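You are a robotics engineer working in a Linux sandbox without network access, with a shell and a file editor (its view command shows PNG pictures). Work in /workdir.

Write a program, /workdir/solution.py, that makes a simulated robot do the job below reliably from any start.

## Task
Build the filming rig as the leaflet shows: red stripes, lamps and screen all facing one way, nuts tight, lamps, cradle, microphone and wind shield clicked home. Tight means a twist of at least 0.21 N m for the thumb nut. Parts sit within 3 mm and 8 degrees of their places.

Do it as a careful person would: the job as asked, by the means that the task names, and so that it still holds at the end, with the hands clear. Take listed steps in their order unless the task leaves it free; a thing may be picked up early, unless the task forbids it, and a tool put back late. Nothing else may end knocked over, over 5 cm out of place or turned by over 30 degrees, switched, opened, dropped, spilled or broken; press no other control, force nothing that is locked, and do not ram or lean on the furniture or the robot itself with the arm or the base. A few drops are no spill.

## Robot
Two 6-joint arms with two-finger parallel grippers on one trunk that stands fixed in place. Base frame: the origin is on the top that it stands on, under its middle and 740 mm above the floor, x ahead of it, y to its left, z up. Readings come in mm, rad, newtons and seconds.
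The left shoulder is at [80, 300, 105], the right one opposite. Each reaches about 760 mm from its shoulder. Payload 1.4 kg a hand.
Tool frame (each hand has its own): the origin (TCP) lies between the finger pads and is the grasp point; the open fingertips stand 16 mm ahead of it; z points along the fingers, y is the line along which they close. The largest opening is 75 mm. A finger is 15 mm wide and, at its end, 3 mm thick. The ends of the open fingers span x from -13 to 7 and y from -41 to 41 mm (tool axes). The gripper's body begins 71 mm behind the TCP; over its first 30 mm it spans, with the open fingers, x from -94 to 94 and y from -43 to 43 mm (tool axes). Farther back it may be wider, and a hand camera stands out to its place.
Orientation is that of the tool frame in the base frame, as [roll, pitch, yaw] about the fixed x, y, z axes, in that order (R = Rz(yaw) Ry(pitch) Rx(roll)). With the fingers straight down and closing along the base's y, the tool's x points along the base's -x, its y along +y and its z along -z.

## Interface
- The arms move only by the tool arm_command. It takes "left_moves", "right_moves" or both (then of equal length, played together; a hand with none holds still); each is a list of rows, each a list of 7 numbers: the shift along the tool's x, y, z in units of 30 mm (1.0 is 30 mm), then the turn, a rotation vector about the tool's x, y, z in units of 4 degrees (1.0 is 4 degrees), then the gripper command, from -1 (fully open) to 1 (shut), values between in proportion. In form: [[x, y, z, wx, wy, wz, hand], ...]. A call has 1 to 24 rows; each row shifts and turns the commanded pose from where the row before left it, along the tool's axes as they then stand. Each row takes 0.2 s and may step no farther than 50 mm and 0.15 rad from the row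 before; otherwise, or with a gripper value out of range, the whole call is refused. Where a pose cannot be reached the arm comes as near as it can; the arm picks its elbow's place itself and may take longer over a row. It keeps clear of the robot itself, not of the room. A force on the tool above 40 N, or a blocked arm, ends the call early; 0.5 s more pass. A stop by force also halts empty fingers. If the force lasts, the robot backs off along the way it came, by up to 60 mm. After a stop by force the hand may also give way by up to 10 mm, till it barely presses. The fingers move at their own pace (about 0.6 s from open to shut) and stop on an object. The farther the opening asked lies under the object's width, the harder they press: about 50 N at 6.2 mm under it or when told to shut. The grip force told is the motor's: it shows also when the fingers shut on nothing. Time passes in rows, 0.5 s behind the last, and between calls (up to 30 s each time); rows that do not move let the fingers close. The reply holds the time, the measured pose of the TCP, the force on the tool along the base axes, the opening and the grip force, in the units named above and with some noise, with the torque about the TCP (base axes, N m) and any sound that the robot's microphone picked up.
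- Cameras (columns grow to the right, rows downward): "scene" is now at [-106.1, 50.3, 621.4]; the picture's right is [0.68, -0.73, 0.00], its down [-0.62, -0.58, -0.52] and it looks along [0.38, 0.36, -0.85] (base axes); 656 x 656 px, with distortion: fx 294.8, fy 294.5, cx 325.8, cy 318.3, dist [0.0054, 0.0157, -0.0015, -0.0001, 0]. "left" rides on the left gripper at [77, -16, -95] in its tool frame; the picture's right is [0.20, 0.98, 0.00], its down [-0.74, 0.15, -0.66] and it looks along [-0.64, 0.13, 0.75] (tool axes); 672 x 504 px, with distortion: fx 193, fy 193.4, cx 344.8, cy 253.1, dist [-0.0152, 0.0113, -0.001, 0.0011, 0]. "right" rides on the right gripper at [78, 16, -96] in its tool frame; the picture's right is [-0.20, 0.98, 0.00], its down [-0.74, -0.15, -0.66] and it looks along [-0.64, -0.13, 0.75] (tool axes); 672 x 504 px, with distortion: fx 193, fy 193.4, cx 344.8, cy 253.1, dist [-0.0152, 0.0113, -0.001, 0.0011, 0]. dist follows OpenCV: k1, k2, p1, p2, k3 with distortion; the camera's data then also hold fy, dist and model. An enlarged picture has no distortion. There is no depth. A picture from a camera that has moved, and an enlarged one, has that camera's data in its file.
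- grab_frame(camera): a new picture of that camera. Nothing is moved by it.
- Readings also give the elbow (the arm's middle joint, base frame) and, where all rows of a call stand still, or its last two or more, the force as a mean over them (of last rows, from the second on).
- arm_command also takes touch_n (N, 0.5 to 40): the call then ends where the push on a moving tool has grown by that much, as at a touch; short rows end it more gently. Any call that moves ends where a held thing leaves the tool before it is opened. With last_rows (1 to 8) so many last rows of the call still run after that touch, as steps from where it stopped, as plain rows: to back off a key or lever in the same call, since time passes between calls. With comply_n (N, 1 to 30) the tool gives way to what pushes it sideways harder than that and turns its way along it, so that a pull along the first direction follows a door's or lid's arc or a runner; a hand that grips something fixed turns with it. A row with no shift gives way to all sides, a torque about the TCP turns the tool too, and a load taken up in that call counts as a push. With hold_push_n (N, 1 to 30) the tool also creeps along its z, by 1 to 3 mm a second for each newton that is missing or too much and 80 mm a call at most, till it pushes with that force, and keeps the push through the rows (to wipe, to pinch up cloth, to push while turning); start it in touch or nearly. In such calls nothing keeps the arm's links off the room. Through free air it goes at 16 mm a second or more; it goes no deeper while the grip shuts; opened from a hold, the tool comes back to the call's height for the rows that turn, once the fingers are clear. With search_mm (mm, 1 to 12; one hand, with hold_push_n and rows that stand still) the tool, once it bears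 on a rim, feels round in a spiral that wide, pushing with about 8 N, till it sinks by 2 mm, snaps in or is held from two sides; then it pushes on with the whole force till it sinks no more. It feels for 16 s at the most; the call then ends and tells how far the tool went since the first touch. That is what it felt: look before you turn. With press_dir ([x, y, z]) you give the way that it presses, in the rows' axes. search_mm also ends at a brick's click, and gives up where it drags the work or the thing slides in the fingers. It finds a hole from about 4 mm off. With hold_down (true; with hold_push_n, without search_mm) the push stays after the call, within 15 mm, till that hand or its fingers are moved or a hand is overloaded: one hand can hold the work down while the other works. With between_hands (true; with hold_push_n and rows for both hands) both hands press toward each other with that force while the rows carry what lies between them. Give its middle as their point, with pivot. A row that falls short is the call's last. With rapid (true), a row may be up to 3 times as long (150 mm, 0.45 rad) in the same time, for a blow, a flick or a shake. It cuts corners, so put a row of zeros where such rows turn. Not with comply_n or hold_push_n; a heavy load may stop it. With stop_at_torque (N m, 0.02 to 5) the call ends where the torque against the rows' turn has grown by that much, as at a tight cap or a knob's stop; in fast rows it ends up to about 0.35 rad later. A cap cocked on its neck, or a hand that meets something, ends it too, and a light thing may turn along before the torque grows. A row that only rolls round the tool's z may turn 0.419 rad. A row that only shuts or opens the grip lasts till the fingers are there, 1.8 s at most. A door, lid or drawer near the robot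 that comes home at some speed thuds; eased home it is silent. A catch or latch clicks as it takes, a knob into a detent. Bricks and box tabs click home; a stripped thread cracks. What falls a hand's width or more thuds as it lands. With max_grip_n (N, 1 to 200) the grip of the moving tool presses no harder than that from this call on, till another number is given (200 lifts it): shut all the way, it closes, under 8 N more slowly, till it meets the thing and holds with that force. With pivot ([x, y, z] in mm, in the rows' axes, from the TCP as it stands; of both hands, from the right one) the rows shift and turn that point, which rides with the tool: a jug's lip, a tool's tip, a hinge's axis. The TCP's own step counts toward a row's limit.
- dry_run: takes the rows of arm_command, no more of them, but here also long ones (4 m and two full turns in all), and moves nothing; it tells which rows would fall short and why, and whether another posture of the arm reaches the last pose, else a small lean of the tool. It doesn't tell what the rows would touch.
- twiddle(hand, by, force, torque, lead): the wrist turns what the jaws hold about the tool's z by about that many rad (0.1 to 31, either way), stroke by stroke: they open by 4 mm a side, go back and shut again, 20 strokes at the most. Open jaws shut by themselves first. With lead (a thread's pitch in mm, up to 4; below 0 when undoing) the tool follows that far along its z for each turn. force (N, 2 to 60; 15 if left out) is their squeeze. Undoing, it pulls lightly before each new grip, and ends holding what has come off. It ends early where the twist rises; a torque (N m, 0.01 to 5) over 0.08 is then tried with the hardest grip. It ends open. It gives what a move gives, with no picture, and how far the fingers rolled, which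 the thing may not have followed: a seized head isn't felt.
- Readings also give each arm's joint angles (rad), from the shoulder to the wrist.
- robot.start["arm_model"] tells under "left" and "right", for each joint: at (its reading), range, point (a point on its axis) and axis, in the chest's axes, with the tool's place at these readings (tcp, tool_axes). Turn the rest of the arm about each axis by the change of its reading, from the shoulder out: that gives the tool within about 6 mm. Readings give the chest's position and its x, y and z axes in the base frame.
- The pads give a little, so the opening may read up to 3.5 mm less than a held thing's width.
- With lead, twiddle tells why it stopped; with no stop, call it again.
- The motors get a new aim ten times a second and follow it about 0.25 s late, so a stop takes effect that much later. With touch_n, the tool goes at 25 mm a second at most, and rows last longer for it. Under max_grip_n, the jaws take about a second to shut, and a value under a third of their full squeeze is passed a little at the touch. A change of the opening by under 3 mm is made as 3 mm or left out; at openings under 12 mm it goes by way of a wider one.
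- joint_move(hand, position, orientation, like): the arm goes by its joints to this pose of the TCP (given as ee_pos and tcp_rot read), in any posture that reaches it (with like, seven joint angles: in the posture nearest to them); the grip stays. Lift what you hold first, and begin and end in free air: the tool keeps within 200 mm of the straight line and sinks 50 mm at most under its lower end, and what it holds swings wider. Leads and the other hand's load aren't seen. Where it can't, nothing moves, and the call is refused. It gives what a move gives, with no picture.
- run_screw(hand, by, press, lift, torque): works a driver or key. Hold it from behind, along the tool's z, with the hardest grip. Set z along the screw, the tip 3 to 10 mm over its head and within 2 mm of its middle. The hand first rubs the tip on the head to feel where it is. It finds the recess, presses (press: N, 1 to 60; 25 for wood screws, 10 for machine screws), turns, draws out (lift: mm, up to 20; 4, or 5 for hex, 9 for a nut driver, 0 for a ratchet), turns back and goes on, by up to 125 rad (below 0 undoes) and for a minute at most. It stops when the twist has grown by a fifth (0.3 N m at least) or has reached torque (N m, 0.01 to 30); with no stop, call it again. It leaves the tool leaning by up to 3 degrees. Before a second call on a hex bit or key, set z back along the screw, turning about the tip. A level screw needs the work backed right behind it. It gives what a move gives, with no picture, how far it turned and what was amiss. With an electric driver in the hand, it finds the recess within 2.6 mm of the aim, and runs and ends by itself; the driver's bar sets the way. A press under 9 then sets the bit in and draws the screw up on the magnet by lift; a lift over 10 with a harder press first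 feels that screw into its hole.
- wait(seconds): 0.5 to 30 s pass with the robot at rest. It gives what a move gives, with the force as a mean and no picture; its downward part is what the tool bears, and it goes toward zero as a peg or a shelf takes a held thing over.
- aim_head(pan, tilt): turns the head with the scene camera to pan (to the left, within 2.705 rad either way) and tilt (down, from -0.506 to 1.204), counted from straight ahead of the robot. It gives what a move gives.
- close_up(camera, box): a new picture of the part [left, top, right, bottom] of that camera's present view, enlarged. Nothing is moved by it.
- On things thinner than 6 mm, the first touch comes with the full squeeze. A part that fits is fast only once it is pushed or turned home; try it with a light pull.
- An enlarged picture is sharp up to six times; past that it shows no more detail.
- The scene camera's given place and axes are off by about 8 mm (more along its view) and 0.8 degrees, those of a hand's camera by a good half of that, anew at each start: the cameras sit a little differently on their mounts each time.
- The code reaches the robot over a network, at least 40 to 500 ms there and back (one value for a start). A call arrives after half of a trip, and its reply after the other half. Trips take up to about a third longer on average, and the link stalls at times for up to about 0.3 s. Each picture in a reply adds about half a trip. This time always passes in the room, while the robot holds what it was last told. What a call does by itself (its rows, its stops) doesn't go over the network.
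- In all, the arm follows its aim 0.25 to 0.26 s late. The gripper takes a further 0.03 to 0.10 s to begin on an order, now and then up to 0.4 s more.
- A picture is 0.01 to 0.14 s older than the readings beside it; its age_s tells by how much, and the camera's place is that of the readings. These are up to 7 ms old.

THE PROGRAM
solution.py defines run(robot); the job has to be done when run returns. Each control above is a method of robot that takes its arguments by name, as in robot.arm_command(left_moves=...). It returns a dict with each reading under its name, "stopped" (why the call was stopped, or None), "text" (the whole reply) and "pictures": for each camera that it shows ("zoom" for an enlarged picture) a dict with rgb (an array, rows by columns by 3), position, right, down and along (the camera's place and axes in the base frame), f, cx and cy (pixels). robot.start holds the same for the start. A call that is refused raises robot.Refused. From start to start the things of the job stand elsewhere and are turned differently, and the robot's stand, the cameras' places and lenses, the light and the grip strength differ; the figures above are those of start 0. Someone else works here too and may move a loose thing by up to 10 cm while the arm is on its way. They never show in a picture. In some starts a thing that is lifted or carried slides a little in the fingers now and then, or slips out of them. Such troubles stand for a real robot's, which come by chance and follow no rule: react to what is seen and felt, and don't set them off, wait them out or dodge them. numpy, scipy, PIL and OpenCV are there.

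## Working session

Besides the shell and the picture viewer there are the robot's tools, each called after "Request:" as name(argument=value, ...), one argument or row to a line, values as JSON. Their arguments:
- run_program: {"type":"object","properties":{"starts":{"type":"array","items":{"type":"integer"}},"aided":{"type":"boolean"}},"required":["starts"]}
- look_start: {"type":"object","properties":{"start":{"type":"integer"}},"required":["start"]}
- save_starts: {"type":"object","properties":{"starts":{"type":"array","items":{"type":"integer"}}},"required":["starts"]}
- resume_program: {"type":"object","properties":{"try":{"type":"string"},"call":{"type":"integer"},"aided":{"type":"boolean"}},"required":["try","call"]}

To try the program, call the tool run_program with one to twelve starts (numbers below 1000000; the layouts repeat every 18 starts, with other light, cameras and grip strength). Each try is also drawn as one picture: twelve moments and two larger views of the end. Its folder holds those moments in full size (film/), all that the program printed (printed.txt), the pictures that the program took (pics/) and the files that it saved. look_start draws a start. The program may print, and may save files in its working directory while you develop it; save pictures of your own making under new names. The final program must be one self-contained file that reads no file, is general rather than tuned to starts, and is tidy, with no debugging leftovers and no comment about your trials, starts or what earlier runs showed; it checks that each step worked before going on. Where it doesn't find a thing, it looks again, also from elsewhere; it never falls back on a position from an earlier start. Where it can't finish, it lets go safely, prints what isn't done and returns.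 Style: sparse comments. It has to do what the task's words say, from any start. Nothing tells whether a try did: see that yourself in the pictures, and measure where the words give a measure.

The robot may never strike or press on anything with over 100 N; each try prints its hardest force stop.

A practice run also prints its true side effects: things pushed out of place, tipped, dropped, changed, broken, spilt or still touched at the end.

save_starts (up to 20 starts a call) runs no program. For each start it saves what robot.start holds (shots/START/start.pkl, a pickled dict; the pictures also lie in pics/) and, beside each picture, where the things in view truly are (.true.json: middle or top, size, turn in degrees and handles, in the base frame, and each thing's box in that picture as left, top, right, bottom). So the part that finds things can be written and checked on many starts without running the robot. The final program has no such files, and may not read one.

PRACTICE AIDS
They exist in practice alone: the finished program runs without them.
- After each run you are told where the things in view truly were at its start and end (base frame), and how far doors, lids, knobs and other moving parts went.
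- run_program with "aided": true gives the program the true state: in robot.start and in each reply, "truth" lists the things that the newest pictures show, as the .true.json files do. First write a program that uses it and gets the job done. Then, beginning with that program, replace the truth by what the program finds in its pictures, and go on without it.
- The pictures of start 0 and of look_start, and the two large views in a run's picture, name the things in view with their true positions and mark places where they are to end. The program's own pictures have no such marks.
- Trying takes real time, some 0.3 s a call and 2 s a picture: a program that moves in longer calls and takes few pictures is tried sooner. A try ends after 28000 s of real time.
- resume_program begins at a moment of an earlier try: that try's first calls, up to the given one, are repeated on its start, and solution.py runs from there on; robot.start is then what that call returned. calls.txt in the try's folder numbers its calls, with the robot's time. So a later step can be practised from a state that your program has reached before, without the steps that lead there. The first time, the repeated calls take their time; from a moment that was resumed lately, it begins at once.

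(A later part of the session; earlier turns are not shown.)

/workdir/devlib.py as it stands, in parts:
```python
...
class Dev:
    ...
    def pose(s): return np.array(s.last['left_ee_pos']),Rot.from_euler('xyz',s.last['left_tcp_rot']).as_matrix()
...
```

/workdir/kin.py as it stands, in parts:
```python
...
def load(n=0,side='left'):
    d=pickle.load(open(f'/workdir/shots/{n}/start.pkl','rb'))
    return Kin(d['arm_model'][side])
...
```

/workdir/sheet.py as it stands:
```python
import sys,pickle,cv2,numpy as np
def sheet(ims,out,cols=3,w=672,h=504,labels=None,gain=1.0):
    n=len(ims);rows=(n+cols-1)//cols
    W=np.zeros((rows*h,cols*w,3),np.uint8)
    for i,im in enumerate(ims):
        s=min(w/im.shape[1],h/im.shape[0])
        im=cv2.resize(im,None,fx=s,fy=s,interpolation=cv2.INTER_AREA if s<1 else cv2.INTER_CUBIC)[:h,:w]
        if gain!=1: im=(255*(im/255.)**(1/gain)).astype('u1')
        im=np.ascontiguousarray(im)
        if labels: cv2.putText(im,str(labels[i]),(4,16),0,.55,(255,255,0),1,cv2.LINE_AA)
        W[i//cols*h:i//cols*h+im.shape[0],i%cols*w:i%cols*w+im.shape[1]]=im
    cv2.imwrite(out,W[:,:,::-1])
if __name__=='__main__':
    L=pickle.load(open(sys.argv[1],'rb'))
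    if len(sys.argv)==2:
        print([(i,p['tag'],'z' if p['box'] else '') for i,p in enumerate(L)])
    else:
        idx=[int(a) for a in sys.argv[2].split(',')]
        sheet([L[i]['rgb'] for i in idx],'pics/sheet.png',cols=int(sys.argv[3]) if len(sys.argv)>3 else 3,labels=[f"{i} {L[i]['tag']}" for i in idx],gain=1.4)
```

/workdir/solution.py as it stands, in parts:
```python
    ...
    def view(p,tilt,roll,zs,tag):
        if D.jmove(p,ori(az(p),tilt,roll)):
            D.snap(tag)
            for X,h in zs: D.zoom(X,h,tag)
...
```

View /workdir/pics/sheet.png

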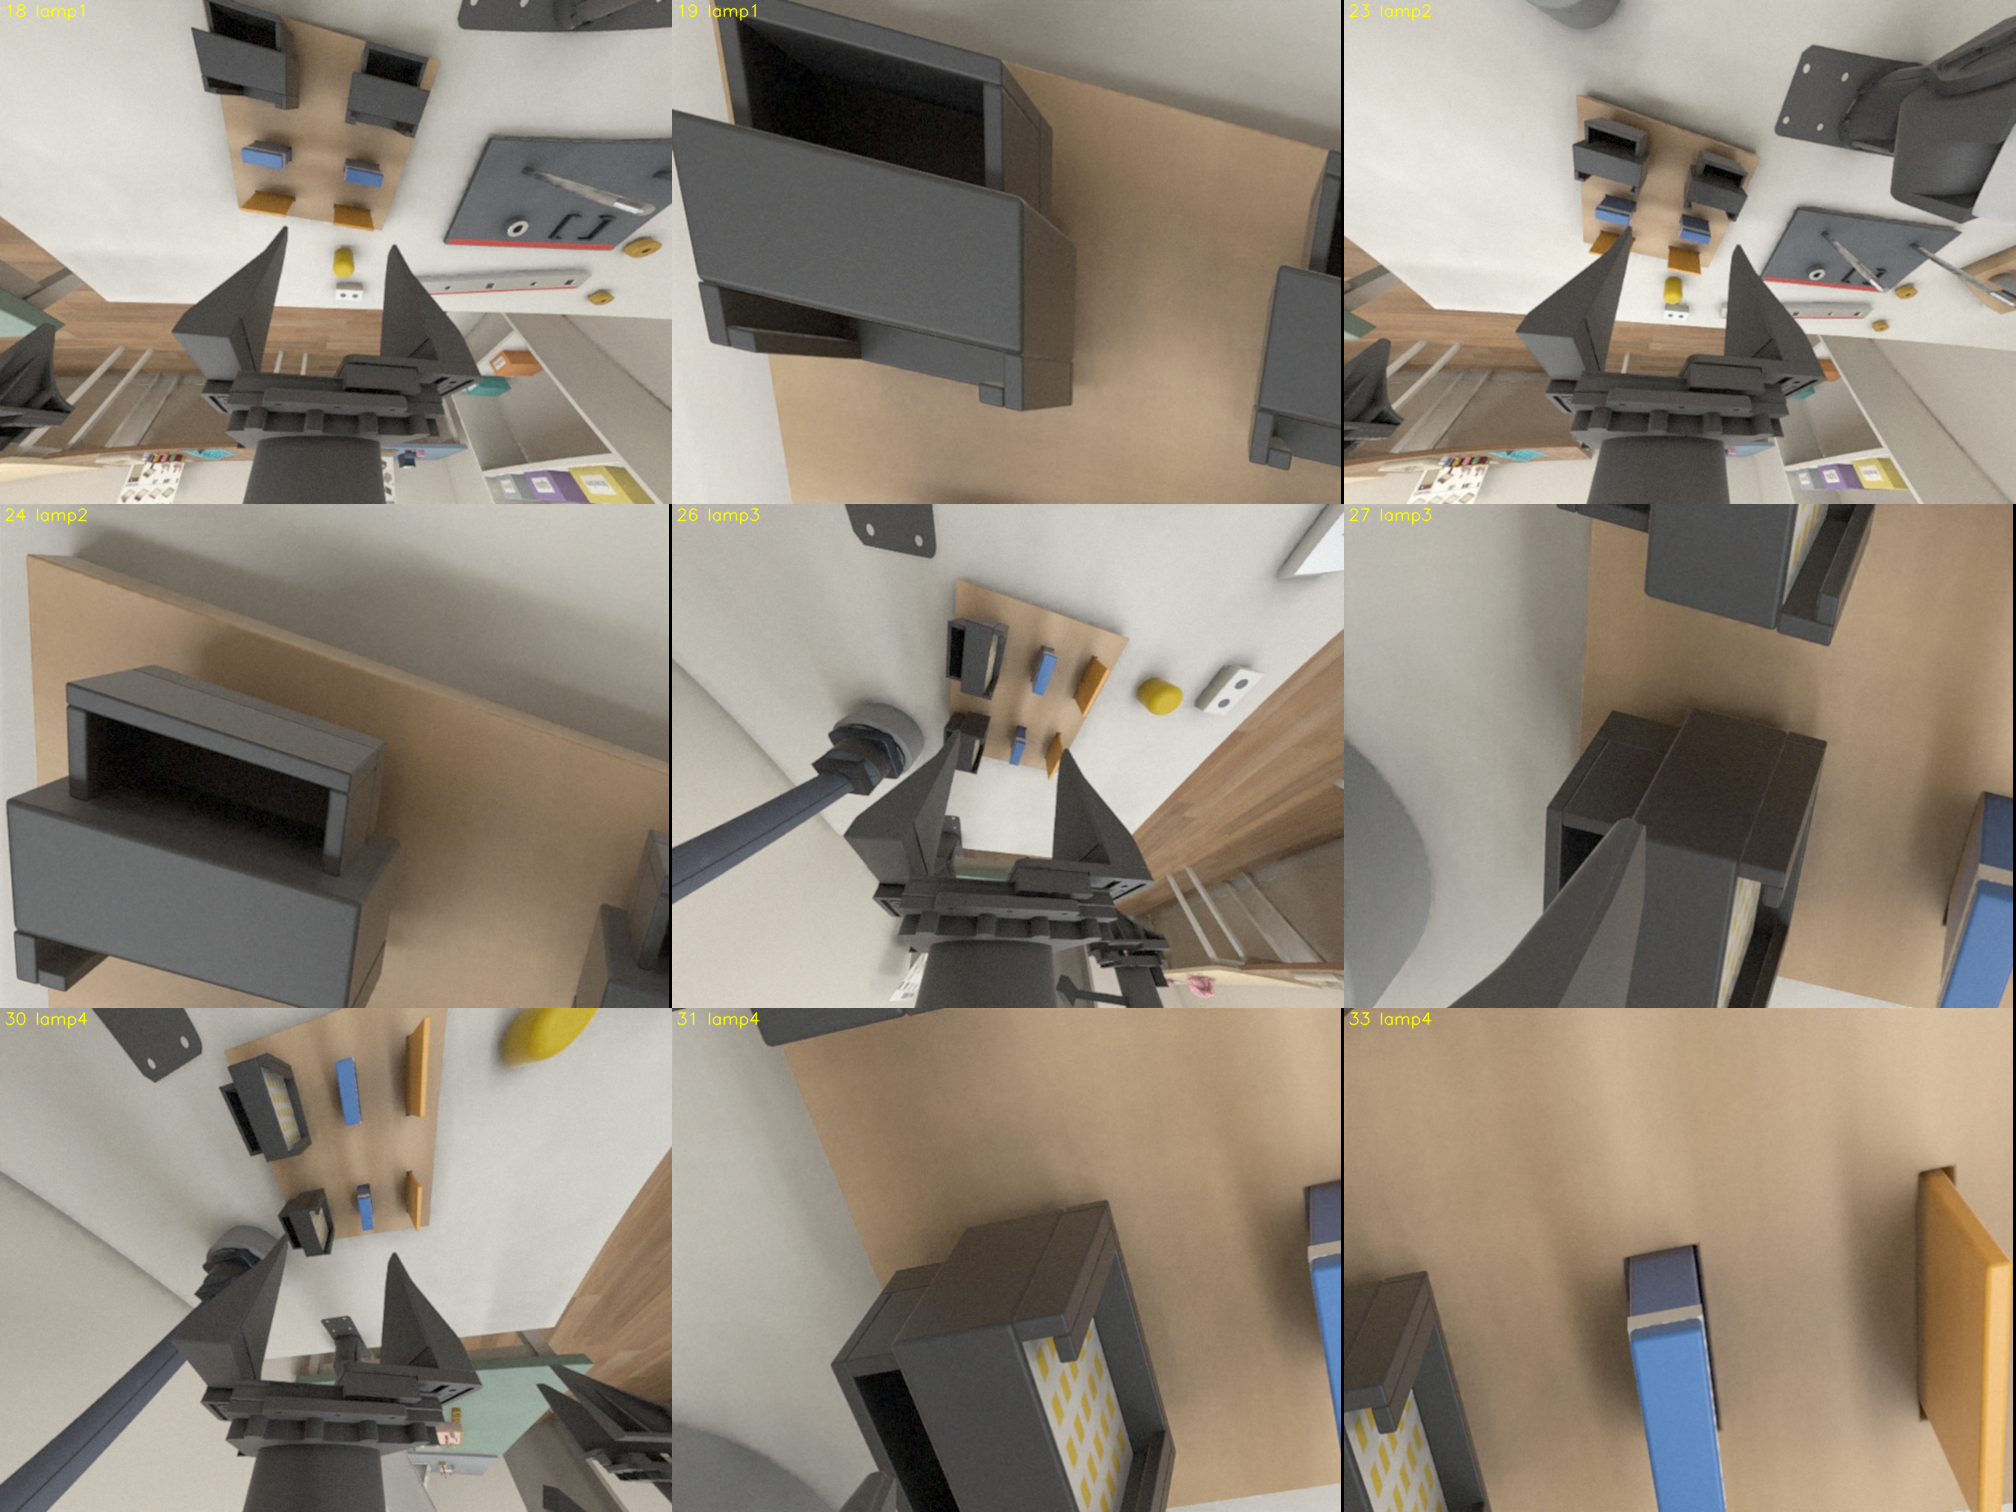

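```bash
cd /workdir; python3 sheet.py runs/008_start1/log.pkl 37,38,39,40,15,35; python3 -c "
import pickle,numpy as np
from scipy.spatial.transform import Rotation as Rot
np.set_printoptions(precision=4,suppress=True,linewidth=170)
for s in range(0,18,3):
    d=pickle.load(open(f'shots/{s}/start.pkl','rb'));p=d['pictures']['left']
    R=Rot.from_euler('xyz',d['left_tcp_rot']).as_matrix()
    print(s,p['f'],p['fy'],p['cx'],p['cy'],p['dist'],R.T@(p['position']-d['left_ee_pos']),R.T@p['along'],R.T@p['right'], d['arm_model']['left']['range'][4])
"
```

```text
0 193.0 193.4 344.8 253.1 [-0.0152  0.0113 -0.001   0.0011  0.    ] [ 77.609  -15.7602 -94.8107] [-0.6418  0.1334  0.7552] [0.2042 0.9789 0.0007] [-1.53589, 1.53589]
3 193.0 193.4 344.8 253.1 [-0.0152  0.0113 -0.001   0.0011  0.    ] [ 78.7357 -15.8707 -95.9426] [-0.6419  0.1346  0.7549] [ 0.2036  0.9791 -0.0014] [-1.53589, 1.53589]
6 193.0 193.4 344.8 253.1 [-0.0152  0.0113 -0.001   0.0011  0.    ] [ 78.2504 -17.1239 -95.913 ] [-0.6437  0.1351  0.7534] [ 0.2049  0.9788 -0.0005] [-1.53589, 1.53589]
9 193.0 193.4 344.8 253.1 [-0.0152  0.0113 -0.001   0.0011  0.    ] [ 78.712  -16.3461 -95.785 ] [-0.6445  0.1335  0.7529] [ 0.2024  0.9793 -0.0003] [-1.53589, 1.53589]
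12 193.0 193.4 344.8 253.1 [-0.0152  0.0113 -0.001   0.0011  0.    ] [ 78.8808 -15.4085 -95.8609] [-0.6418  0.1323  0.7553] [ 0.2016  0.9795 -0.0002] [-1.53589, 1.53589]
15 193.0 193.4 344.8 253.1 [-0.0152  0.0113 -0.001   0.0011  0.    ] [ 78.3056 -16.9777 -96.0558] [-0.6427  0.1333  0.7545] [0.2033 0.9791 0.0002] [-1.53589, 1.53589]
```

View /workdir/pics/sheet.png

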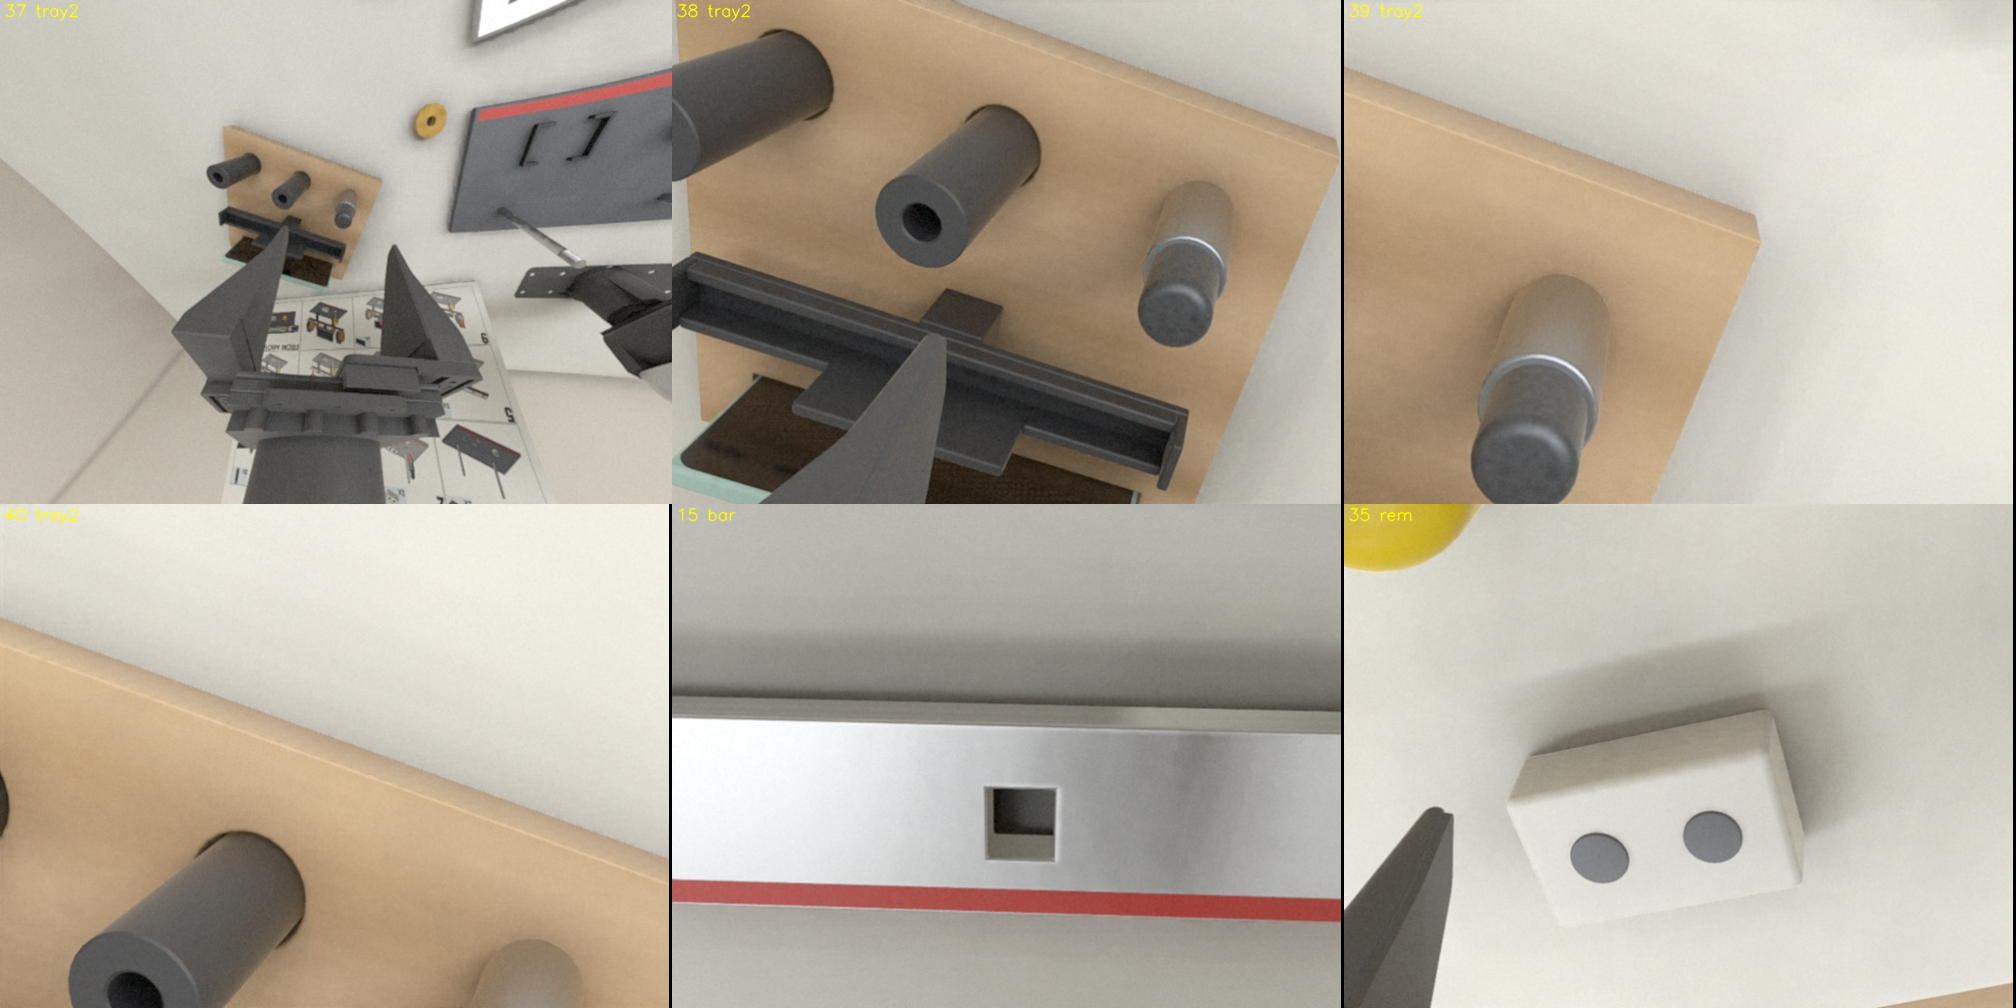

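```bash
mkdir -p /workdir/src; cd /workdir; cat > src/10_math.py <<'E'
"""Builds the filming rig with the left arm.

The arm's readings are only roughly true, so every part is found by fitting its edges to the hand
camera's pictures, and a held part is steered by where it is seen relative to its seat.
Lengths are in mm. In a part's frame x is its front, z is up and the origin is at its underside.
"""
import cv2
import numpy as np
from scipy.spatial import ConvexHull
from scipy.spatial.transform import Rotation

EX, EY, EZ = np.eye(3)
DEG = np.pi / 180
norm = np.linalg.norm


def unit(v):
    v = np.asarray(v, float)
    return v / np.maximum(norm(v, axis=-1, keepdims=True), 1e-9)


def rot(w):
    return cv2.Rodrigues(np.asarray(w, float))[0]


def rotvec(R):
    return Rotation.from_matrix(R).as_rotvec()


def frame(p=(0, 0, 0), R=None, yaw=0.0):
    T = np.eye(4)
    T[:3, :3] = rot(EZ * yaw * DEG) if R is None else R
    T[:3, 3] = p
    return T


def inv(T):
    return frame(-T[:3, :3].T @ T[:3, 3], T[:3, :3].T)


def apply(T, points):
    return np.asarray(points, float) @ T[:3, :3].T + T[:3, 3]


def shifted(T, d):
    return frame(T[:3, 3] + d, T[:3, :3])


def twisted(T, twist, about):
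    """T shifted by twist[:3] and turned by twist[3:] about a point, in base axes."""
    R = rot(twist[3:])
    return frame(about + R @ (T[:3, 3] - about) + twist[:3], R @ T[:3, :3])


def between(A, B):
    """The twist about A's origin that takes A to B."""
    return np.r_[B[:3, 3] - A[:3, 3], rotvec(B[:3, :3] @ A[:3, :3].T)]


def yaw_of(T):
    return np.arctan2(T[1, 0], T[0, 0]) / DEG


def lean_of(T):
    return np.arccos(np.clip(T[2, 2], -1, 1)) / DEG


def wrap(angle, period=360.0):
    return (angle + period / 2) % period - period / 2


def spread(shift, turn, R=None):
    """Square root of a twist's covariance, from sigmas in mm and degrees along the axes R."""
    sigma = np.r_[np.broadcast_to(shift, 3), np.broadcast_to(turn, 3) * DEG]
    return (np.kron(np.eye(2), np.eye(3) if R is None else R) * sigma)[:, sigma > 0]


E
cat > src/20_shape.py <<'E'
PAINTS = ("any", "dark", "grey", "light", "red", "wood", "blue", "orange", "yellow", "mint")


class Shape:
    """Edges to look for, and convex solids that hide what is behind them."""

    def __init__(self, step=1.5):
        self.step = step
        self.rows, self.solids, self.barrels = [], [], []
        self.corners = np.zeros((0, 3))
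        self.table = None

    def edge(self, points, along, inward, face, other_face, paint):
        """inward points from the edge into the face; other_face is the neighbouring face's normal."""
        n = len(points)
        parts = [np.broadcast_to(np.asarray(v, float), (n, 3)) for v in (points, along, inward, face, other_face)]
        self.rows.append(np.c_[np.hstack(parts), np.full(n, PAINTS.index(paint)), np.full(n, len(self.rows))])

    def line(self, a, b, inward, face, other_face, paint):
        a, b = np.asarray(a, float), np.asarray(b, float)
        n = int(np.clip(norm(b - a) / self.step, 2, 90))
        points = a + np.outer((np.arange(n) + 1) / (n + 1), b - a)
        self.edge(points, unit(b - a), inward, face, other_face, paint)

    def solid(self, corners):
        corners = np.asarray(corners, float)
        self.solids.append(np.unique(ConvexHull(corners).equations.round(5), axis=0))
        self.corners = np.vstack([self.corners, corners])
        return self

    def box(self, x, y, z, paint=None, skip=()):
        """skip names faces ("x-") or edges ("x-z+") that show no edge."""
        span = np.array([x, y, z], float)
        self.solid([(a, b, c) for a in x for b in y for c in z])
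        for i, j, k in ((0, 1, 2), (0, 2, 1), (1, 2, 0)) if paint else ():
            for si, sj in ((0, 0), (0, 1), (1, 0), (1, 1)):
                names = "xyz"[i] + "-+"[si], "xyz"[j] + "-+"[sj]
                if not {names[0], names[1], names[0] + names[1]} & set(skip):
                    ends = np.zeros((2, 3))
                    ends[:, i], ends[:, j], ends[:, k] = span[i, si], span[j, sj], span[k]
                    ni, nj = np.eye(3)[i] * (2 * si - 1), np.eye(3)[j] * (2 * sj - 1)
                    self.line(ends[0], ends[1], -nj, ni, nj, paint)
        return self

    def patch(self, x, y, z, paint, face=EZ):
        """A flat rectangle; the coordinate along its face's normal is a single number."""
        span = np.array([np.broadcast_to(v, 2) for v in (x, y, z)], float)
        i, j = np.flatnonzero(span[:, 0] != span[:, 1])
        for u, v in ((i, j), (j, i)):
            for side in (0, 1):
                ends = span.T.copy()
                ends[:, u] = span[u, side]
                self.line(ends[0], ends[1], np.eye(3)[u] * (1 - 2 * side), face, face, paint)
        return self

    def circle(self, r, z, paint, at=(0, 0), face=EZ, rim=False):
        n = int(max(16, 2 * np.pi * r / self.step * 1.5)) // 4
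        for quarter in range(4):
            a = (quarter + np.arange(n) / n) * np.pi / 2
            out = np.c_[np.cos(a), np.sin(a), 0 * a]
            self.edge(np.r_[at, z] + r * out, np.cross(EZ, out), -out, face, out if rim else face, paint)
        return self

    def cylinder(self, r, z, paint=None, at=(0, 0), rims=(0, 1), hides=True):
        a = np.arange(12) * np.pi / 6
        if hides:
            self.solid([(at[0] + r * c, at[1] + r * s, h) for c, s in zip(np.cos(a), np.sin(a)) for h in z])
        if paint:
            self.barrels.append((r, z, at, PAINTS.index(paint)))
            for end in rims:
                self.circle(r, z[end], paint, at, EZ * (2 * end - 1), rim=True)
        return self

    def samples(self, eye):
        """Edge points that face the eye: point, tangent, way into the paint, outward normal, paint, edge."""
        if self.table is None:
            self.table = np.vstack(self.rows) if self.rows else np.zeros((0, 17))
        t = self.table
        ray = unit(eye - t[:, :3])
        first, second = (t[:, 9:12] * ray).sum(1), (t[:, 12:15] * ray).sum(1)
        flat = (t[:, 9:12] == t[:, 12:15]).all(1)
        inward = np.where(((second > first) & ~flat)[:, None], -t[:, 9:12], t[:, 6:9])
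        sliver = (np.minimum(first, second) > 0) & (np.minimum(first, second) < 0.1)
        shown = (np.maximum(first, second) > 0.12) & ~sliver
        out = [np.c_[t[:, :6], inward, unit(t[:, 9:12] + t[:, 12:15]), t[:, 15:]][shown]]
        for k, (r, z, at, paint) in enumerate(self.barrels):
            d = eye[:2] - at
            if norm(d) > 1.2 * r:
                n = int(max(3, (z[1] - z[0]) / self.step))
                for side in (0, 1):
                    a = np.arctan2(d[1], d[0]) + (2 * side - 1) * np.arccos(r / norm(d))
                    o = np.array([np.cos(a), np.sin(a), 0])
                    rows = np.tile(np.r_[np.r_[at, 0] + r * o, EZ, -o, o, paint, len(self.rows) + 2 * k + side], (n, 1))
                    rows[:, 2] = np.linspace(z[0], z[1], n + 2)[1:-1]
                    out.append(rows)
        return np.vstack(out)

    def hides(self, points, eye, margin):
        """Which points lie behind this shape's solids, grown by the margin; all in its own frame."""
        hidden = np.zeros(len(points), bool)
        for planes in self.solids:
            a = points @ planes[:, :3].T + planes[:, 3] - margin
            b = planes[:, :3] @ eye + planes[:, 3] - margin
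            maybe = np.flatnonzero(~((a > 0) & (b > 0)).any(1) & ~hidden)
            a = a[maybe]
            cut = a / np.where(np.abs(a - b) < 1e-9, 1e-9, a - b)
            hidden[maybe] = np.where(a > 0, cut, 0).max(1) < np.where(b > 0, cut, 1).min(1)
        return hidden


class Body:
    def __init__(self, name, shape, pose=None):
        self.name, self.shape, self.pose = name, shape, pose


E
cat > src/30_vision.py <<'E'
def ramp(x, lo, hi):
    return np.clip((x - lo) / (hi - lo), 0, 1)


def paint_match(rgb, paint):
    """How well colours, as fractions of the table's white, match a paint."""
    r, g, b = np.moveaxis(np.log(rgb + 0.03), -1, 0)
    level, warm, pink = (r + g + b) / 3, r - b, r - g
    if paint == "dark":
        return ramp(level, -0.55, -0.85) * ramp(np.abs(warm), 0.65, 0.4)
    if paint == "grey":
        return ramp(level, -0.15, -0.35) * ramp(np.abs(warm), 0.5, 0.3)
    if paint == "light":
        return ramp(level, -1.0, -0.6) * ramp(np.abs(warm), 0.4, 0.25)
    if paint == "red":
        return ramp(pink, 0.25, 0.5) * ramp(g - b, 0.4, 0.25)
    if paint == "wood":
        return ramp(warm, 0.15, 0.3) * ramp(warm, 1.1, 0.85) * ramp(pink, 0.03, 0.1) * ramp(g - b, 0.03, 0.1)
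    if paint == "blue":
        return ramp(warm, -0.1, -0.3)
    if paint == "orange":
        return ramp(warm, 0.65, 0.95) * ramp(g - b, 0.3, 0.5)
    if paint == "yellow":
        return ramp(g - b, 0.5, 0.9) * ramp(pink, 0.3, 0.2)
    if paint == "mint":
        return ramp(pink, -0.04, -0.13) * ramp(level, -1.6, -1.2)
    return np.ones_like(level)


class View:
    """A picture without distortion, and the camera's pose (x right, y down, z along)."""

    def __init__(self, picture, white=(200, 200, 200)):
        rgb = np.ascontiguousarray(picture["rgb"])
        self.f = np.array([picture["f"], picture.get("fy", picture["f"])])
        self.c = np.array([picture["cx"], picture["cy"]])
        self.size = np.array(rgb.shape[1::-1])
        self.pose = frame(picture["position"], Rotation.from_matrix(
            np.c_[picture["right"], picture["down"], picture["along"]]).as_matrix())
        if picture.get("dist") is not None:
            K = np.array([[self.f[0], 0, self.c[0]], [0, self.f[1], self.c[1]], [0, 0, 1]])
            maps = cv2.initUndistortRectifyMap(K, np.asarray(picture["dist"], float), None, K, tuple(self.size), cv2.CV_32FC1)
            rgb = cv2.remap(rgb, *maps, cv2.INTER_CUBIC, borderValue=0)
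            self.valid = cv2.remap(np.ones(rgb.shape[:2], np.uint8), *maps, cv2.INTER_NEAREST, borderValue=0)
        else:
            self.valid = np.ones(rgb.shape[:2], np.uint8)
        self.valid = cv2.erode(self.valid, np.ones((9, 9), np.uint8), borderValue=0)
        self.rgb = rgb.astype(np.float32) / np.float32(white)

    def project(self, points):
        p = apply(inv(self.pose), points)
        return p[..., :2] / np.maximum(p[..., 2:], 1e-3) * self.f + self.c, p[..., 2]

    def inside(self, uv):
        col, row = np.clip(uv, 0, self.size - 1).astype(int).T
        return self.valid[row, col] > 0

    def rays(self, uv):
        d = (np.asarray(uv, float) - self.c) / self.f
        return np.concatenate([d, np.ones_like(d[..., :1])], -1) @ self.pose[:3, :3].T

    def on_plane(self, uv, z):
        d = self.rays(uv)
        return self.pose[:3, 3] + d * ((z - self.pose[2, 3]) / d[..., 2:])


class Freedom:
    """A twist about a point, with a prior spread, that moves some bodies together."""

    def __init__(self, bodies, about, root):
        self.bodies, self.about, self.root = list(bodies), np.array(about, float), root
        self.z = np.zeros(root.shape[1])
        self.cov = root @ root.T

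    @property
    def twist(self):
        return self.root @ self.z


class Edges:
    """The visible edge points of some bodies in a view, and the picture's edges near them."""

    def __init__(self, view, bodies, blockers, most=700):
        eye = view.pose[:3, 3]
        parts = []
        for k, body in enumerate(bodies):
            s = body.shape.samples(apply(inv(body.pose), eye))
            R = body.pose[:3, :3]
            s = np.c_[apply(body.pose, s[:, :3]), s[:, 3:6] @ R.T, s[:, 6:9] @ R.T, s[:, 9:12] @ R.T,
                      s[:, 12], s[:, 13] + 1000 * k, np.full(len(s), k)]
            uv, depth = view.project(s[:, :3])
            keep = view.inside(uv) & (depth > 25)
            s, uv = s[keep], uv[keep]
            cell = np.floor(uv / 3) @ (1, 1000) + s[:, 13] * 1e6
            parts.append(s[np.sort(np.unique(cell, return_index=True)[1])])
        s = np.vstack(parts)
        hidden = np.zeros(len(s), bool)
        for other in dict.fromkeys([*bodies, *blockers]):
            T = inv(other.pose)
            own = np.array([b is other for b in bodies])[s[:, 14].astype(int)]
            for group, lift, margin in ((own, 0.3, -0.05), (~own, 1.2, 0.6)):
                i = np.flatnonzero(group & ~hidden)
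                hidden[i] = other.shape.hides(apply(T, s[i, :3] + lift * s[i, 9:12]), apply(T, eye), margin)
        s = s[~hidden]
        tangent = view.project(s[:, :3] + 0.1 * s[:, 3:6])[0] - view.project(s[:, :3])[0]
        s = s[norm(tangent, axis=1) * view.project(s[:, :3])[1] > 0.02 * view.f[0]]
        if len(s) > most:
            per_edge = np.unique(s[:, 13], return_inverse=True, return_counts=True)
            chance = per_edge[2][per_edge[1]] ** -0.5
            total = np.floor(np.cumsum(np.minimum(1, chance * most / chance.sum())))
            s = s[np.diff(total, prepend=0) > 0]
        self.view, self.points, self.paint, self.owner = view, s[:, :3], s[:, 12], s[:, 14].astype(int)
        self.edge = np.unique(s[:, 13], return_inverse=True)[1]
        self.uv, self.depth = view.project(self.points)
        self.tangent = unit(view.project(self.points + 0.1 * s[:, 3:6])[0] - self.uv)
        n = self.tangent[:, ::-1] * (1, -1)
        side = ((view.project(self.points + 0.1 * s[:, 6:9])[0] - self.uv) * n).sum(1)
        self.normal = n = n * np.where(side < 0, -1, 1)[:, None]
        slope = np.c_[n * view.f, -((self.uv - view.c) * n).sum(1)] / self.depth[:, None]
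        self.slope = slope @ view.pose[:3, :3].T

    def jacobian(self, about):
        return np.c_[self.slope, np.cross(self.points - about, self.slope)]

    def measure(self, reach, peaks=5):
        """Finds the strongest edges within reach (pixels) along each normal, with the right paint inside."""
        self.step = step = float(np.clip(np.median(reach) / 18, 0.8, 4))
        half = int(min(reach.max() / step, 60)) + 5
        s = np.arange(-half, half + 1) * step
        image = cv2.GaussianBlur(self.view.rgb, (0, 0), 0.6 * step + 0.2)
        profile = 0
        for t in (-2, -1, 0, 1, 2):
            at = (self.uv + t * max(1, step / 2) * self.tangent)[:, None] + s[:, None] * self.normal[:, None]
            profile = profile + cv2.remap(image, at.astype(np.float32), None, cv2.INTER_LINEAR, borderMode=cv2.BORDER_REPLICATE) / 5
        change = profile[:, 2:] - profile[:, :-2]
        grad = norm(change, axis=2)
        level = np.maximum(profile[:, 2:], profile[:, :-2]).mean(2) + 0.12
        a, b, c = grad[:, :-2], grad[:, 1:-1], grad[:, 2:]
        where = s[2:-2] + step * np.clip(0.5 * (a - c) / np.minimum(a - 2 * b + c, -1e-9), -0.5, 0.5)
        contrast = (b / level[:, 1:-1]) ** 2
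        strength = contrast / (contrast + 0.05 ** 2) * (b >= a) * (b > c) * (np.abs(where) < reach[:, None] + 2)
        for k in np.unique(self.paint).astype(int):
            rows = self.paint == k
            match = paint_match(profile[rows], PAINTS[k])
            inner = np.c_[match[:, 5:], match[:, -1]]
            strength[rows] *= 0.05 + 0.95 * np.maximum(match[:, 4:], inner)
        near = strength * (1 - 0.3 * np.abs(where) / (reach[:, None] + 2))
        best = np.argsort(-near, axis=1)[:, :peaks]
        self.where = np.take_along_axis(where, best, 1).astype(np.float32)
        self.strength = np.take_along_axis(strength, best, 1).astype(np.float32)

    def match(self, shift, width):
        """For rows of predicted shifts: each point's best nearby edge and how well it agrees."""
        agree = self.strength * np.exp(-0.5 * ((self.where - np.float32(shift)[..., None]) / np.float32(width)[:, None]) ** 2)
        best = agree.argmax(-1)
        return self.where[np.arange(len(self.uv)), best], agree.max(-1)


def fit(view, freedoms, blockers=(), rounds=3, tries=600):
    """Moves the bodies onto the picture's edges; returns each one's (share of edges found, count)."""
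    bodies = list(dict.fromkeys(b for f in freedoms for b in f.bodies))
    first = {b: b.pose for b in bodies}
    cuts = np.cumsum([0] + [len(f.z) for f in freedoms])
    z, scatter = np.zeros(cuts[-1]), np.eye(cuts[-1])
    rng = np.random.default_rng(0)
    for turn in range(rounds):
        e = Edges(view, bodies, blockers)
        if len(e.uv) < 8:
            return {b: (0.0, 0) for b in bodies}
        J = np.hstack([e.jacobian(f.about) @ f.root * np.array([b in f.bodies for b in bodies])[e.owner, None]
                       for f in freedoms])
        sigma = norm(J @ scatter, axis=1)
        scale = view.f[0] / e.depth
        e.measure(3 * sigma + 2 + 0.5 * scale)
        fine = np.maximum(0.9 * e.step, 0.3 * scale)
        per_edge = np.bincount(e.edge)[e.edge]
        weight = 1 / ((0.5 * e.step) ** 2 + per_edge * (0.15 ** 2 + (0.15 * scale) ** 2))
        vote = per_edge ** -0.5

        def score(dz, width):
            return e.match(dz @ J.T, width)[1] @ vote - 0.25 * ((z + dz) ** 2).sum(1)

        dz = np.zeros((1, len(z)))
        for k in range(len(freedoms) if turn < rounds - 1 else 0):
            draws = np.zeros((tries, len(z)))
            draws[:, cuts[k]:cuts[k + 1]] = rng.normal(size=(tries, cuts[k + 1] - cuts[k]))
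            draws = draws @ scatter.T + dz[rng.integers(len(dz), size=tries)]
            draws = np.vstack([dz, draws])
            dz = draws[np.argsort(-score(draws, fine + 0.25 * sigma))[:14]]
        dz = np.vstack([dz, np.zeros_like(z)])
        outer = (J[:, :, None] * J[:, None]).reshape(len(J), -1)
        for loose in (0.3, 0.2, 0.12, 0.06, 0.03, 0, 0, 0):
            where, agree = e.match(dz @ J.T, fine + loose * sigma)
            w = agree * weight
            H = (w @ outer).reshape(-1, len(z), len(z)) + np.eye(len(z))
            dz = np.linalg.solve(H, ((w * where) @ J - z)[..., None])[..., 0]
        best = score(dz, fine).argmax()
        z = z + dz[best]
        cov = np.linalg.inv(H[best])
        scatter = np.linalg.cholesky(4 * cov + (0.3 ** (turn + 1)) ** 2 * np.eye(len(z)))
        for b in bodies:
            b.pose = first[b]
        for k, f in reversed(list(enumerate(freedoms))):
            part = slice(cuts[k], cuts[k + 1])
            f.z, f.cov = z[part], f.root @ cov[part, part] @ f.root.T
            for b in f.bodies:
                b.pose = twisted(b.pose, f.twist, f.about)
    agree = e.match(J @ dz[best], 1.3 * fine)[1]
    view.last = e, J @ dz[best], agree
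    return {b: (float(np.mean(agree[e.owner == k] > 0.3)) if (e.owner == k).any() else 0.0, int((e.owner == k).sum()))
            for k, b in enumerate(bodies)}


E
cat > build.sh <<'E'
#!/bin/bash
cd /workdir; cat src/*.py > core.py
E
chmod +x build.sh; ./build.sh
cat > viz.py <<'E'
from core import *
from sheet import sheet
import pickle
np.set_printoptions(precision=2,suppress=True,linewidth=170)
def draw(view,bodies,blockers=(),s=1,crop=None,col=(0,255,0),gain=1.4):
    im=(255*np.clip(view.rgb*0.8,0,1)**(1/gain)).astype('u1')
    if s!=1: im=cv2.resize(im,None,fx=s,fy=s,interpolation=cv2.INTER_CUBIC)
    if bodies:
        e=Edges(view,bodies,blockers,most=5000)
        if len(e.uv):
            e.measure(np.full(len(e.uv),4.)); ag=e.match(np.zeros(len(e.uv)),np.maximum(1.0,0.4*view.f[0]/e.depth))[1]
            for (u,v),a in zip((e.uv+.5)*s-.5,ag):
                cv2.circle(im,(int(u*16),int(v*16)),12,col if a>.3 else (255,0,255),-1,cv2.LINE_AA,4)
    if crop is not None:
        x0,y0,x1,y1=[int(c*s) for c in crop]; im=im[max(0,y0):y1,max(0,x0):x1]
    return im
def rect(view,T,ur,vr,s=4,grid=10,gain=1.5):
    """rectify on the xy plane of T; image right=+x of T, up=+y"""
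    u,v=np.meshgrid(np.arange(ur[0],ur[1],1/s),np.arange(vr[1],vr[0],-1/s))
    uv,d=view.project(apply(T,np.stack([u,v,0*u],-1)))
    im=cv2.remap(view.rgb,uv.astype('f4'),None,cv2.INTER_CUBIC)
    im=(255*np.clip(im*0.8,0,1)**(1/gain)).astype('u1')
    ov=im.copy()
    for x in np.arange(np.ceil(ur[0]/grid)*grid,ur[1],grid):
        c=int(round((x-ur[0])*s)); cv2.line(ov,(c,0),(c,im.shape[0]),(0,255,255),1); cv2.putText(im,'%g'%x,(c+1,im.shape[0]-3),0,.35,(255,0,0),1)
    for y in np.arange(np.ceil(vr[0]/grid)*grid,vr[1],grid):
        c=int(round((vr[1]-y)*s)); cv2.line(ov,(0,c),(im.shape[1],c),(0,255,255),1); cv2.putText(im,'%g'%y,(1,c-1),0,.35,(255,0,0),1)
    return cv2.addWeighted(im,.8,ov,.2,0)
def truth_pose(t): return frame([t['centre'][0],t['centre'][1],t['foot_top_z'][0]],yaw=t['yaw']-90)
def read_pose(r): return frame(r['left_ee_pos'],Rotation.from_euler('xyz',r['left_tcp_rot']).as_matrix())
E
cat > t3.py <<'E'
from viz import *
import time
L=pickle.load(open('runs/008_start1/log.pkl','rb'))
base=Shape(3).box((-70,70),(-130,130),(0,10),'dark')
bar=Shape(3).box((-18,18),(-160,160),(0,14),'any')
ims=[]
for i in [0,1,6,8,11,14,17,18,23,37]:
    v=View(L[i]); B=Body('b',base,frame([240,400,0])); C=Body('c',bar,frame([393,385,0],yaw=7))
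    T=read_pose(L[i]['read'])
    f=Freedom([B,C],T[:3,3],spread(7,3))
    t=time.time();r=fit(v,[f],rounds=4,tries=2000)
    print(i,list(r.values()),-f.twist[:3],-f.twist[3:]/DEG,time.time()-t)
    ims.append(draw(v,[B,C]))
sheet(ims[:6],'pics/sheet.png')
E
python3 t3.py
```

```text
0 [(1.0, 16), (0.9832214765100671, 298)] [-7.98  3.21  0.76] [-2.69  1.17 -4.01] 0.26375555992126465
1 [(0.5323383084577115, 201), (0.7577092511013216, 227)] [-3.02  0.21 -1.85] [-3.71  1.16 -4.18] 0.36730432510375977
6 [(0.664, 125), (0.8629032258064516, 248)] [-5.32 -0.09 -5.33] [-2.91  1.55 -4.68] 0.24258875846862793
8 [(0.7092198581560284, 141), (0.7446808510638298, 235)] [-7.49 -8.93  0.72] [-3.46  0.66 -3.93] 0.3223710060119629
11 [(0.8813559322033898, 177), (0.7304347826086957, 230)] [ 3.59  1.69 -4.38] [-3.65  0.72 -3.94] 0.3918793201446533
14 [(1.0, 25), (0.7380952380952381, 294)] [-7.6   1.62  0.22] [-2.97  0.37 -3.7 ] 0.2620518207550049
17 [(1.0, 63), (0.9661016949152542, 295)] [-7.97  5.05 -5.36] [-1.23  2.31 -4.62] 0.28209733963012695
18 [(0.9466666666666667, 150), (0.5255813953488372, 215)] [ 4.05 10.13  4.27] [-0.14  3.85 -4.13] 0.3101310729980469
23 [(0.6381322957198443, 257), (0.5321637426900585, 171)] [ 2.7  12.16 -5.98] [ 1.53  2.94 -3.03] 0.3190629482269287
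37 [(0.9605263157894737, 152), (1.0, 29)] [ 11.44 -13.51  -9.71] [-4.2  -2.74 -4.58] 0.15342950820922852
```

View /workdir/pics/sheet.png

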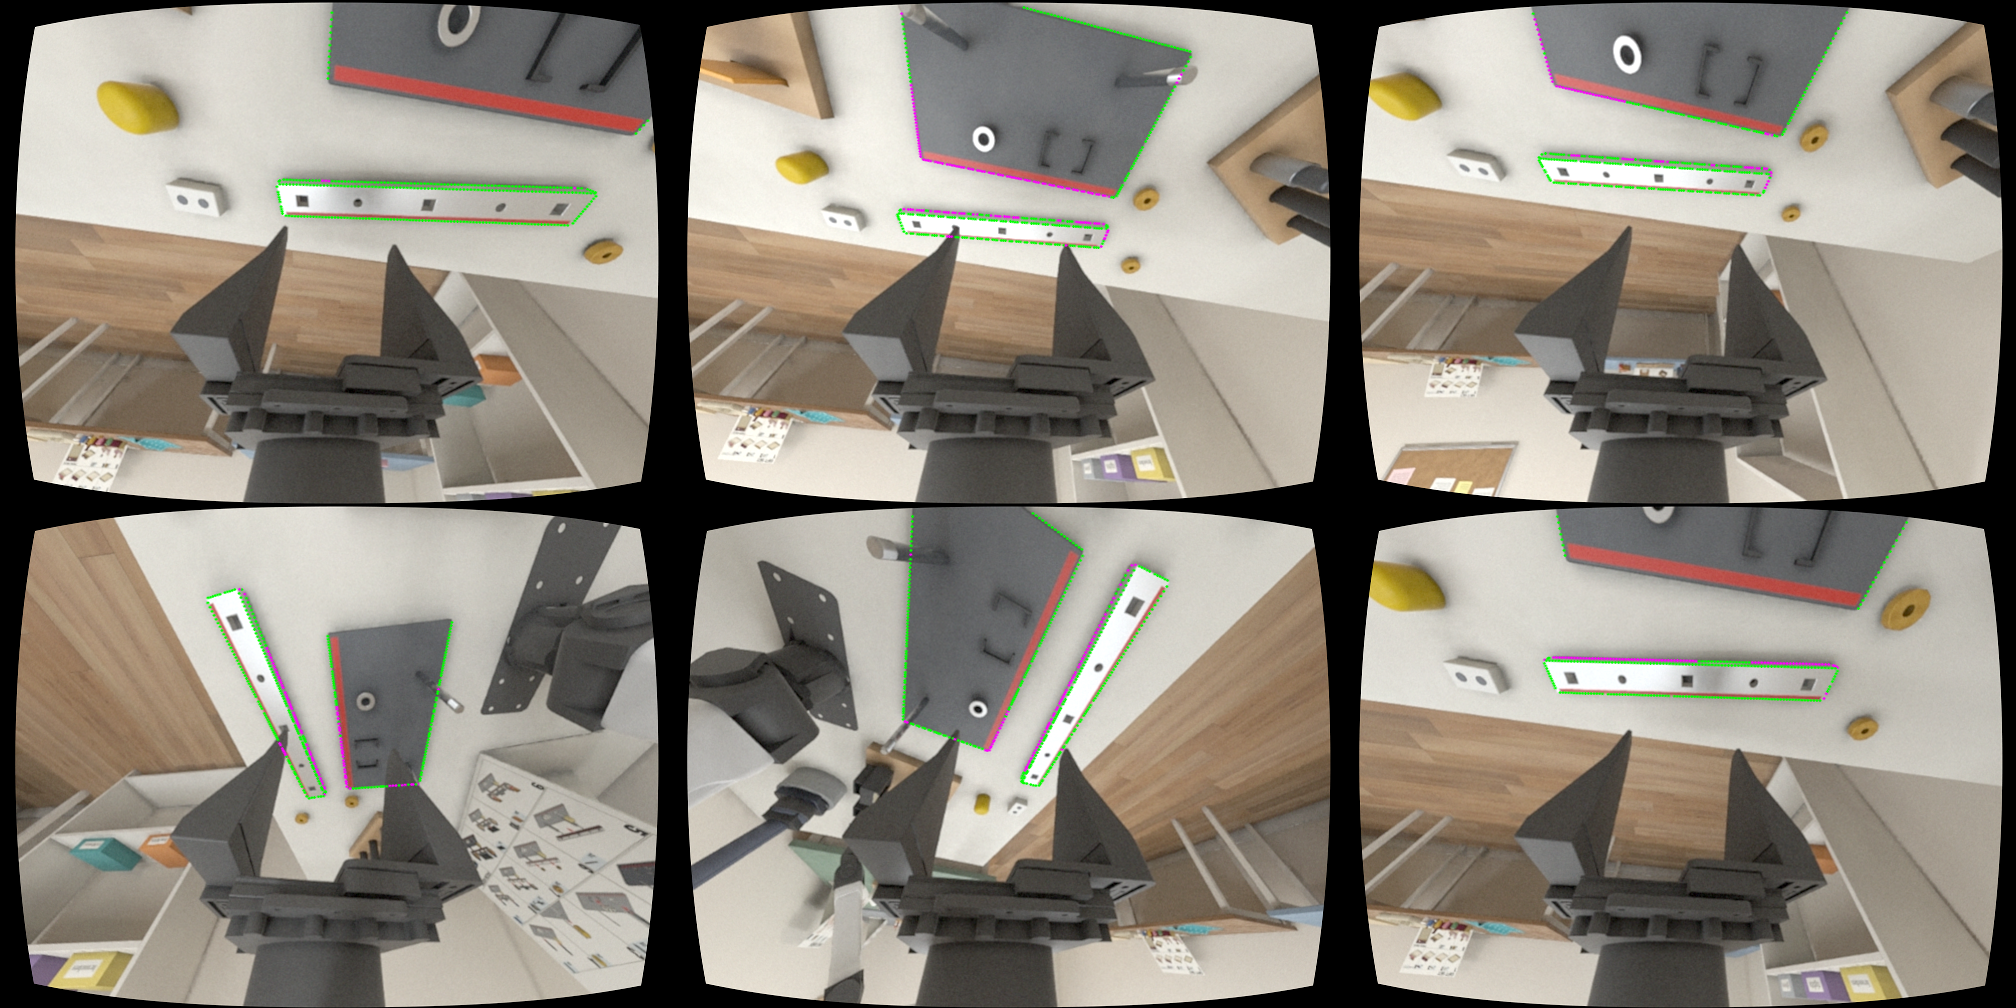

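```bash
cd /workdir; cat > t3.py <<'E'
from viz import *
L=pickle.load(open('runs/008_start1/log.pkl','rb'))
base=Shape(3).box((-70,70),(-130,130),(0,10),'any')
bar=Shape(3).box((-18,18),(-160,160),(0,14),'any')
cam={}
for i in [1,8,11,14]:
    v=View(L[i]); B=Body('b',base,frame([240,400,0])); C=Body('c',bar,frame([393,385,0],yaw=7))
    T=read_pose(L[i]['read'])
    f=Freedom([B,C],T[:3,3],spread(7,3))
    r=fit(v,[f],rounds=4,tries=2000)
    cam[i]=frame([240,400,0])@inv(B.pose)@v.pose
    print(i,list(r.values()))
def V(i,j): v=View(L[i]); v.pose=cam[j]; return v
T=lambda z:frame([240,400,z],yaw=90)
a=rect(V(1,1),T(10),(-140,140),(-80,80),s=3.5)
b=rect(V(11,11),T(10),(-140,140),(-80,80),s=3.5)
c=rect(V(3,1),T(14),(0,90),(-80,0),s=7,grid=5)
d=rect(V(2,1),T(22),(-90,-20),(-80,0),s=7,grid=5)
e=rect(V(14,14),frame([393,385,14],yaw=97),(-170,170),(-25,25),s=5.5)
W=np.zeros((560*2+280,1960,3),'u1')
for im,(x,y) in zip((a,b,c,d,e),((0,0),(980,0),(0,560),(700,560),(0,1120))): W[y:y+im.shape[0],x:x+im.shape[1]]=im
cv2.imwrite('pics/sheet.png',W[:,:,::-1])
E
python3 t3.py
```

```text
1 [(0.9408866995073891, 203), (0.71875, 224)]
8 [(0.927536231884058, 138), (0.7415254237288136, 236)]
11 [(0.9771428571428571, 175), (0.7241379310344828, 232)]
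14 [(1.0, 25), (0.7380952380952381, 294)]
```

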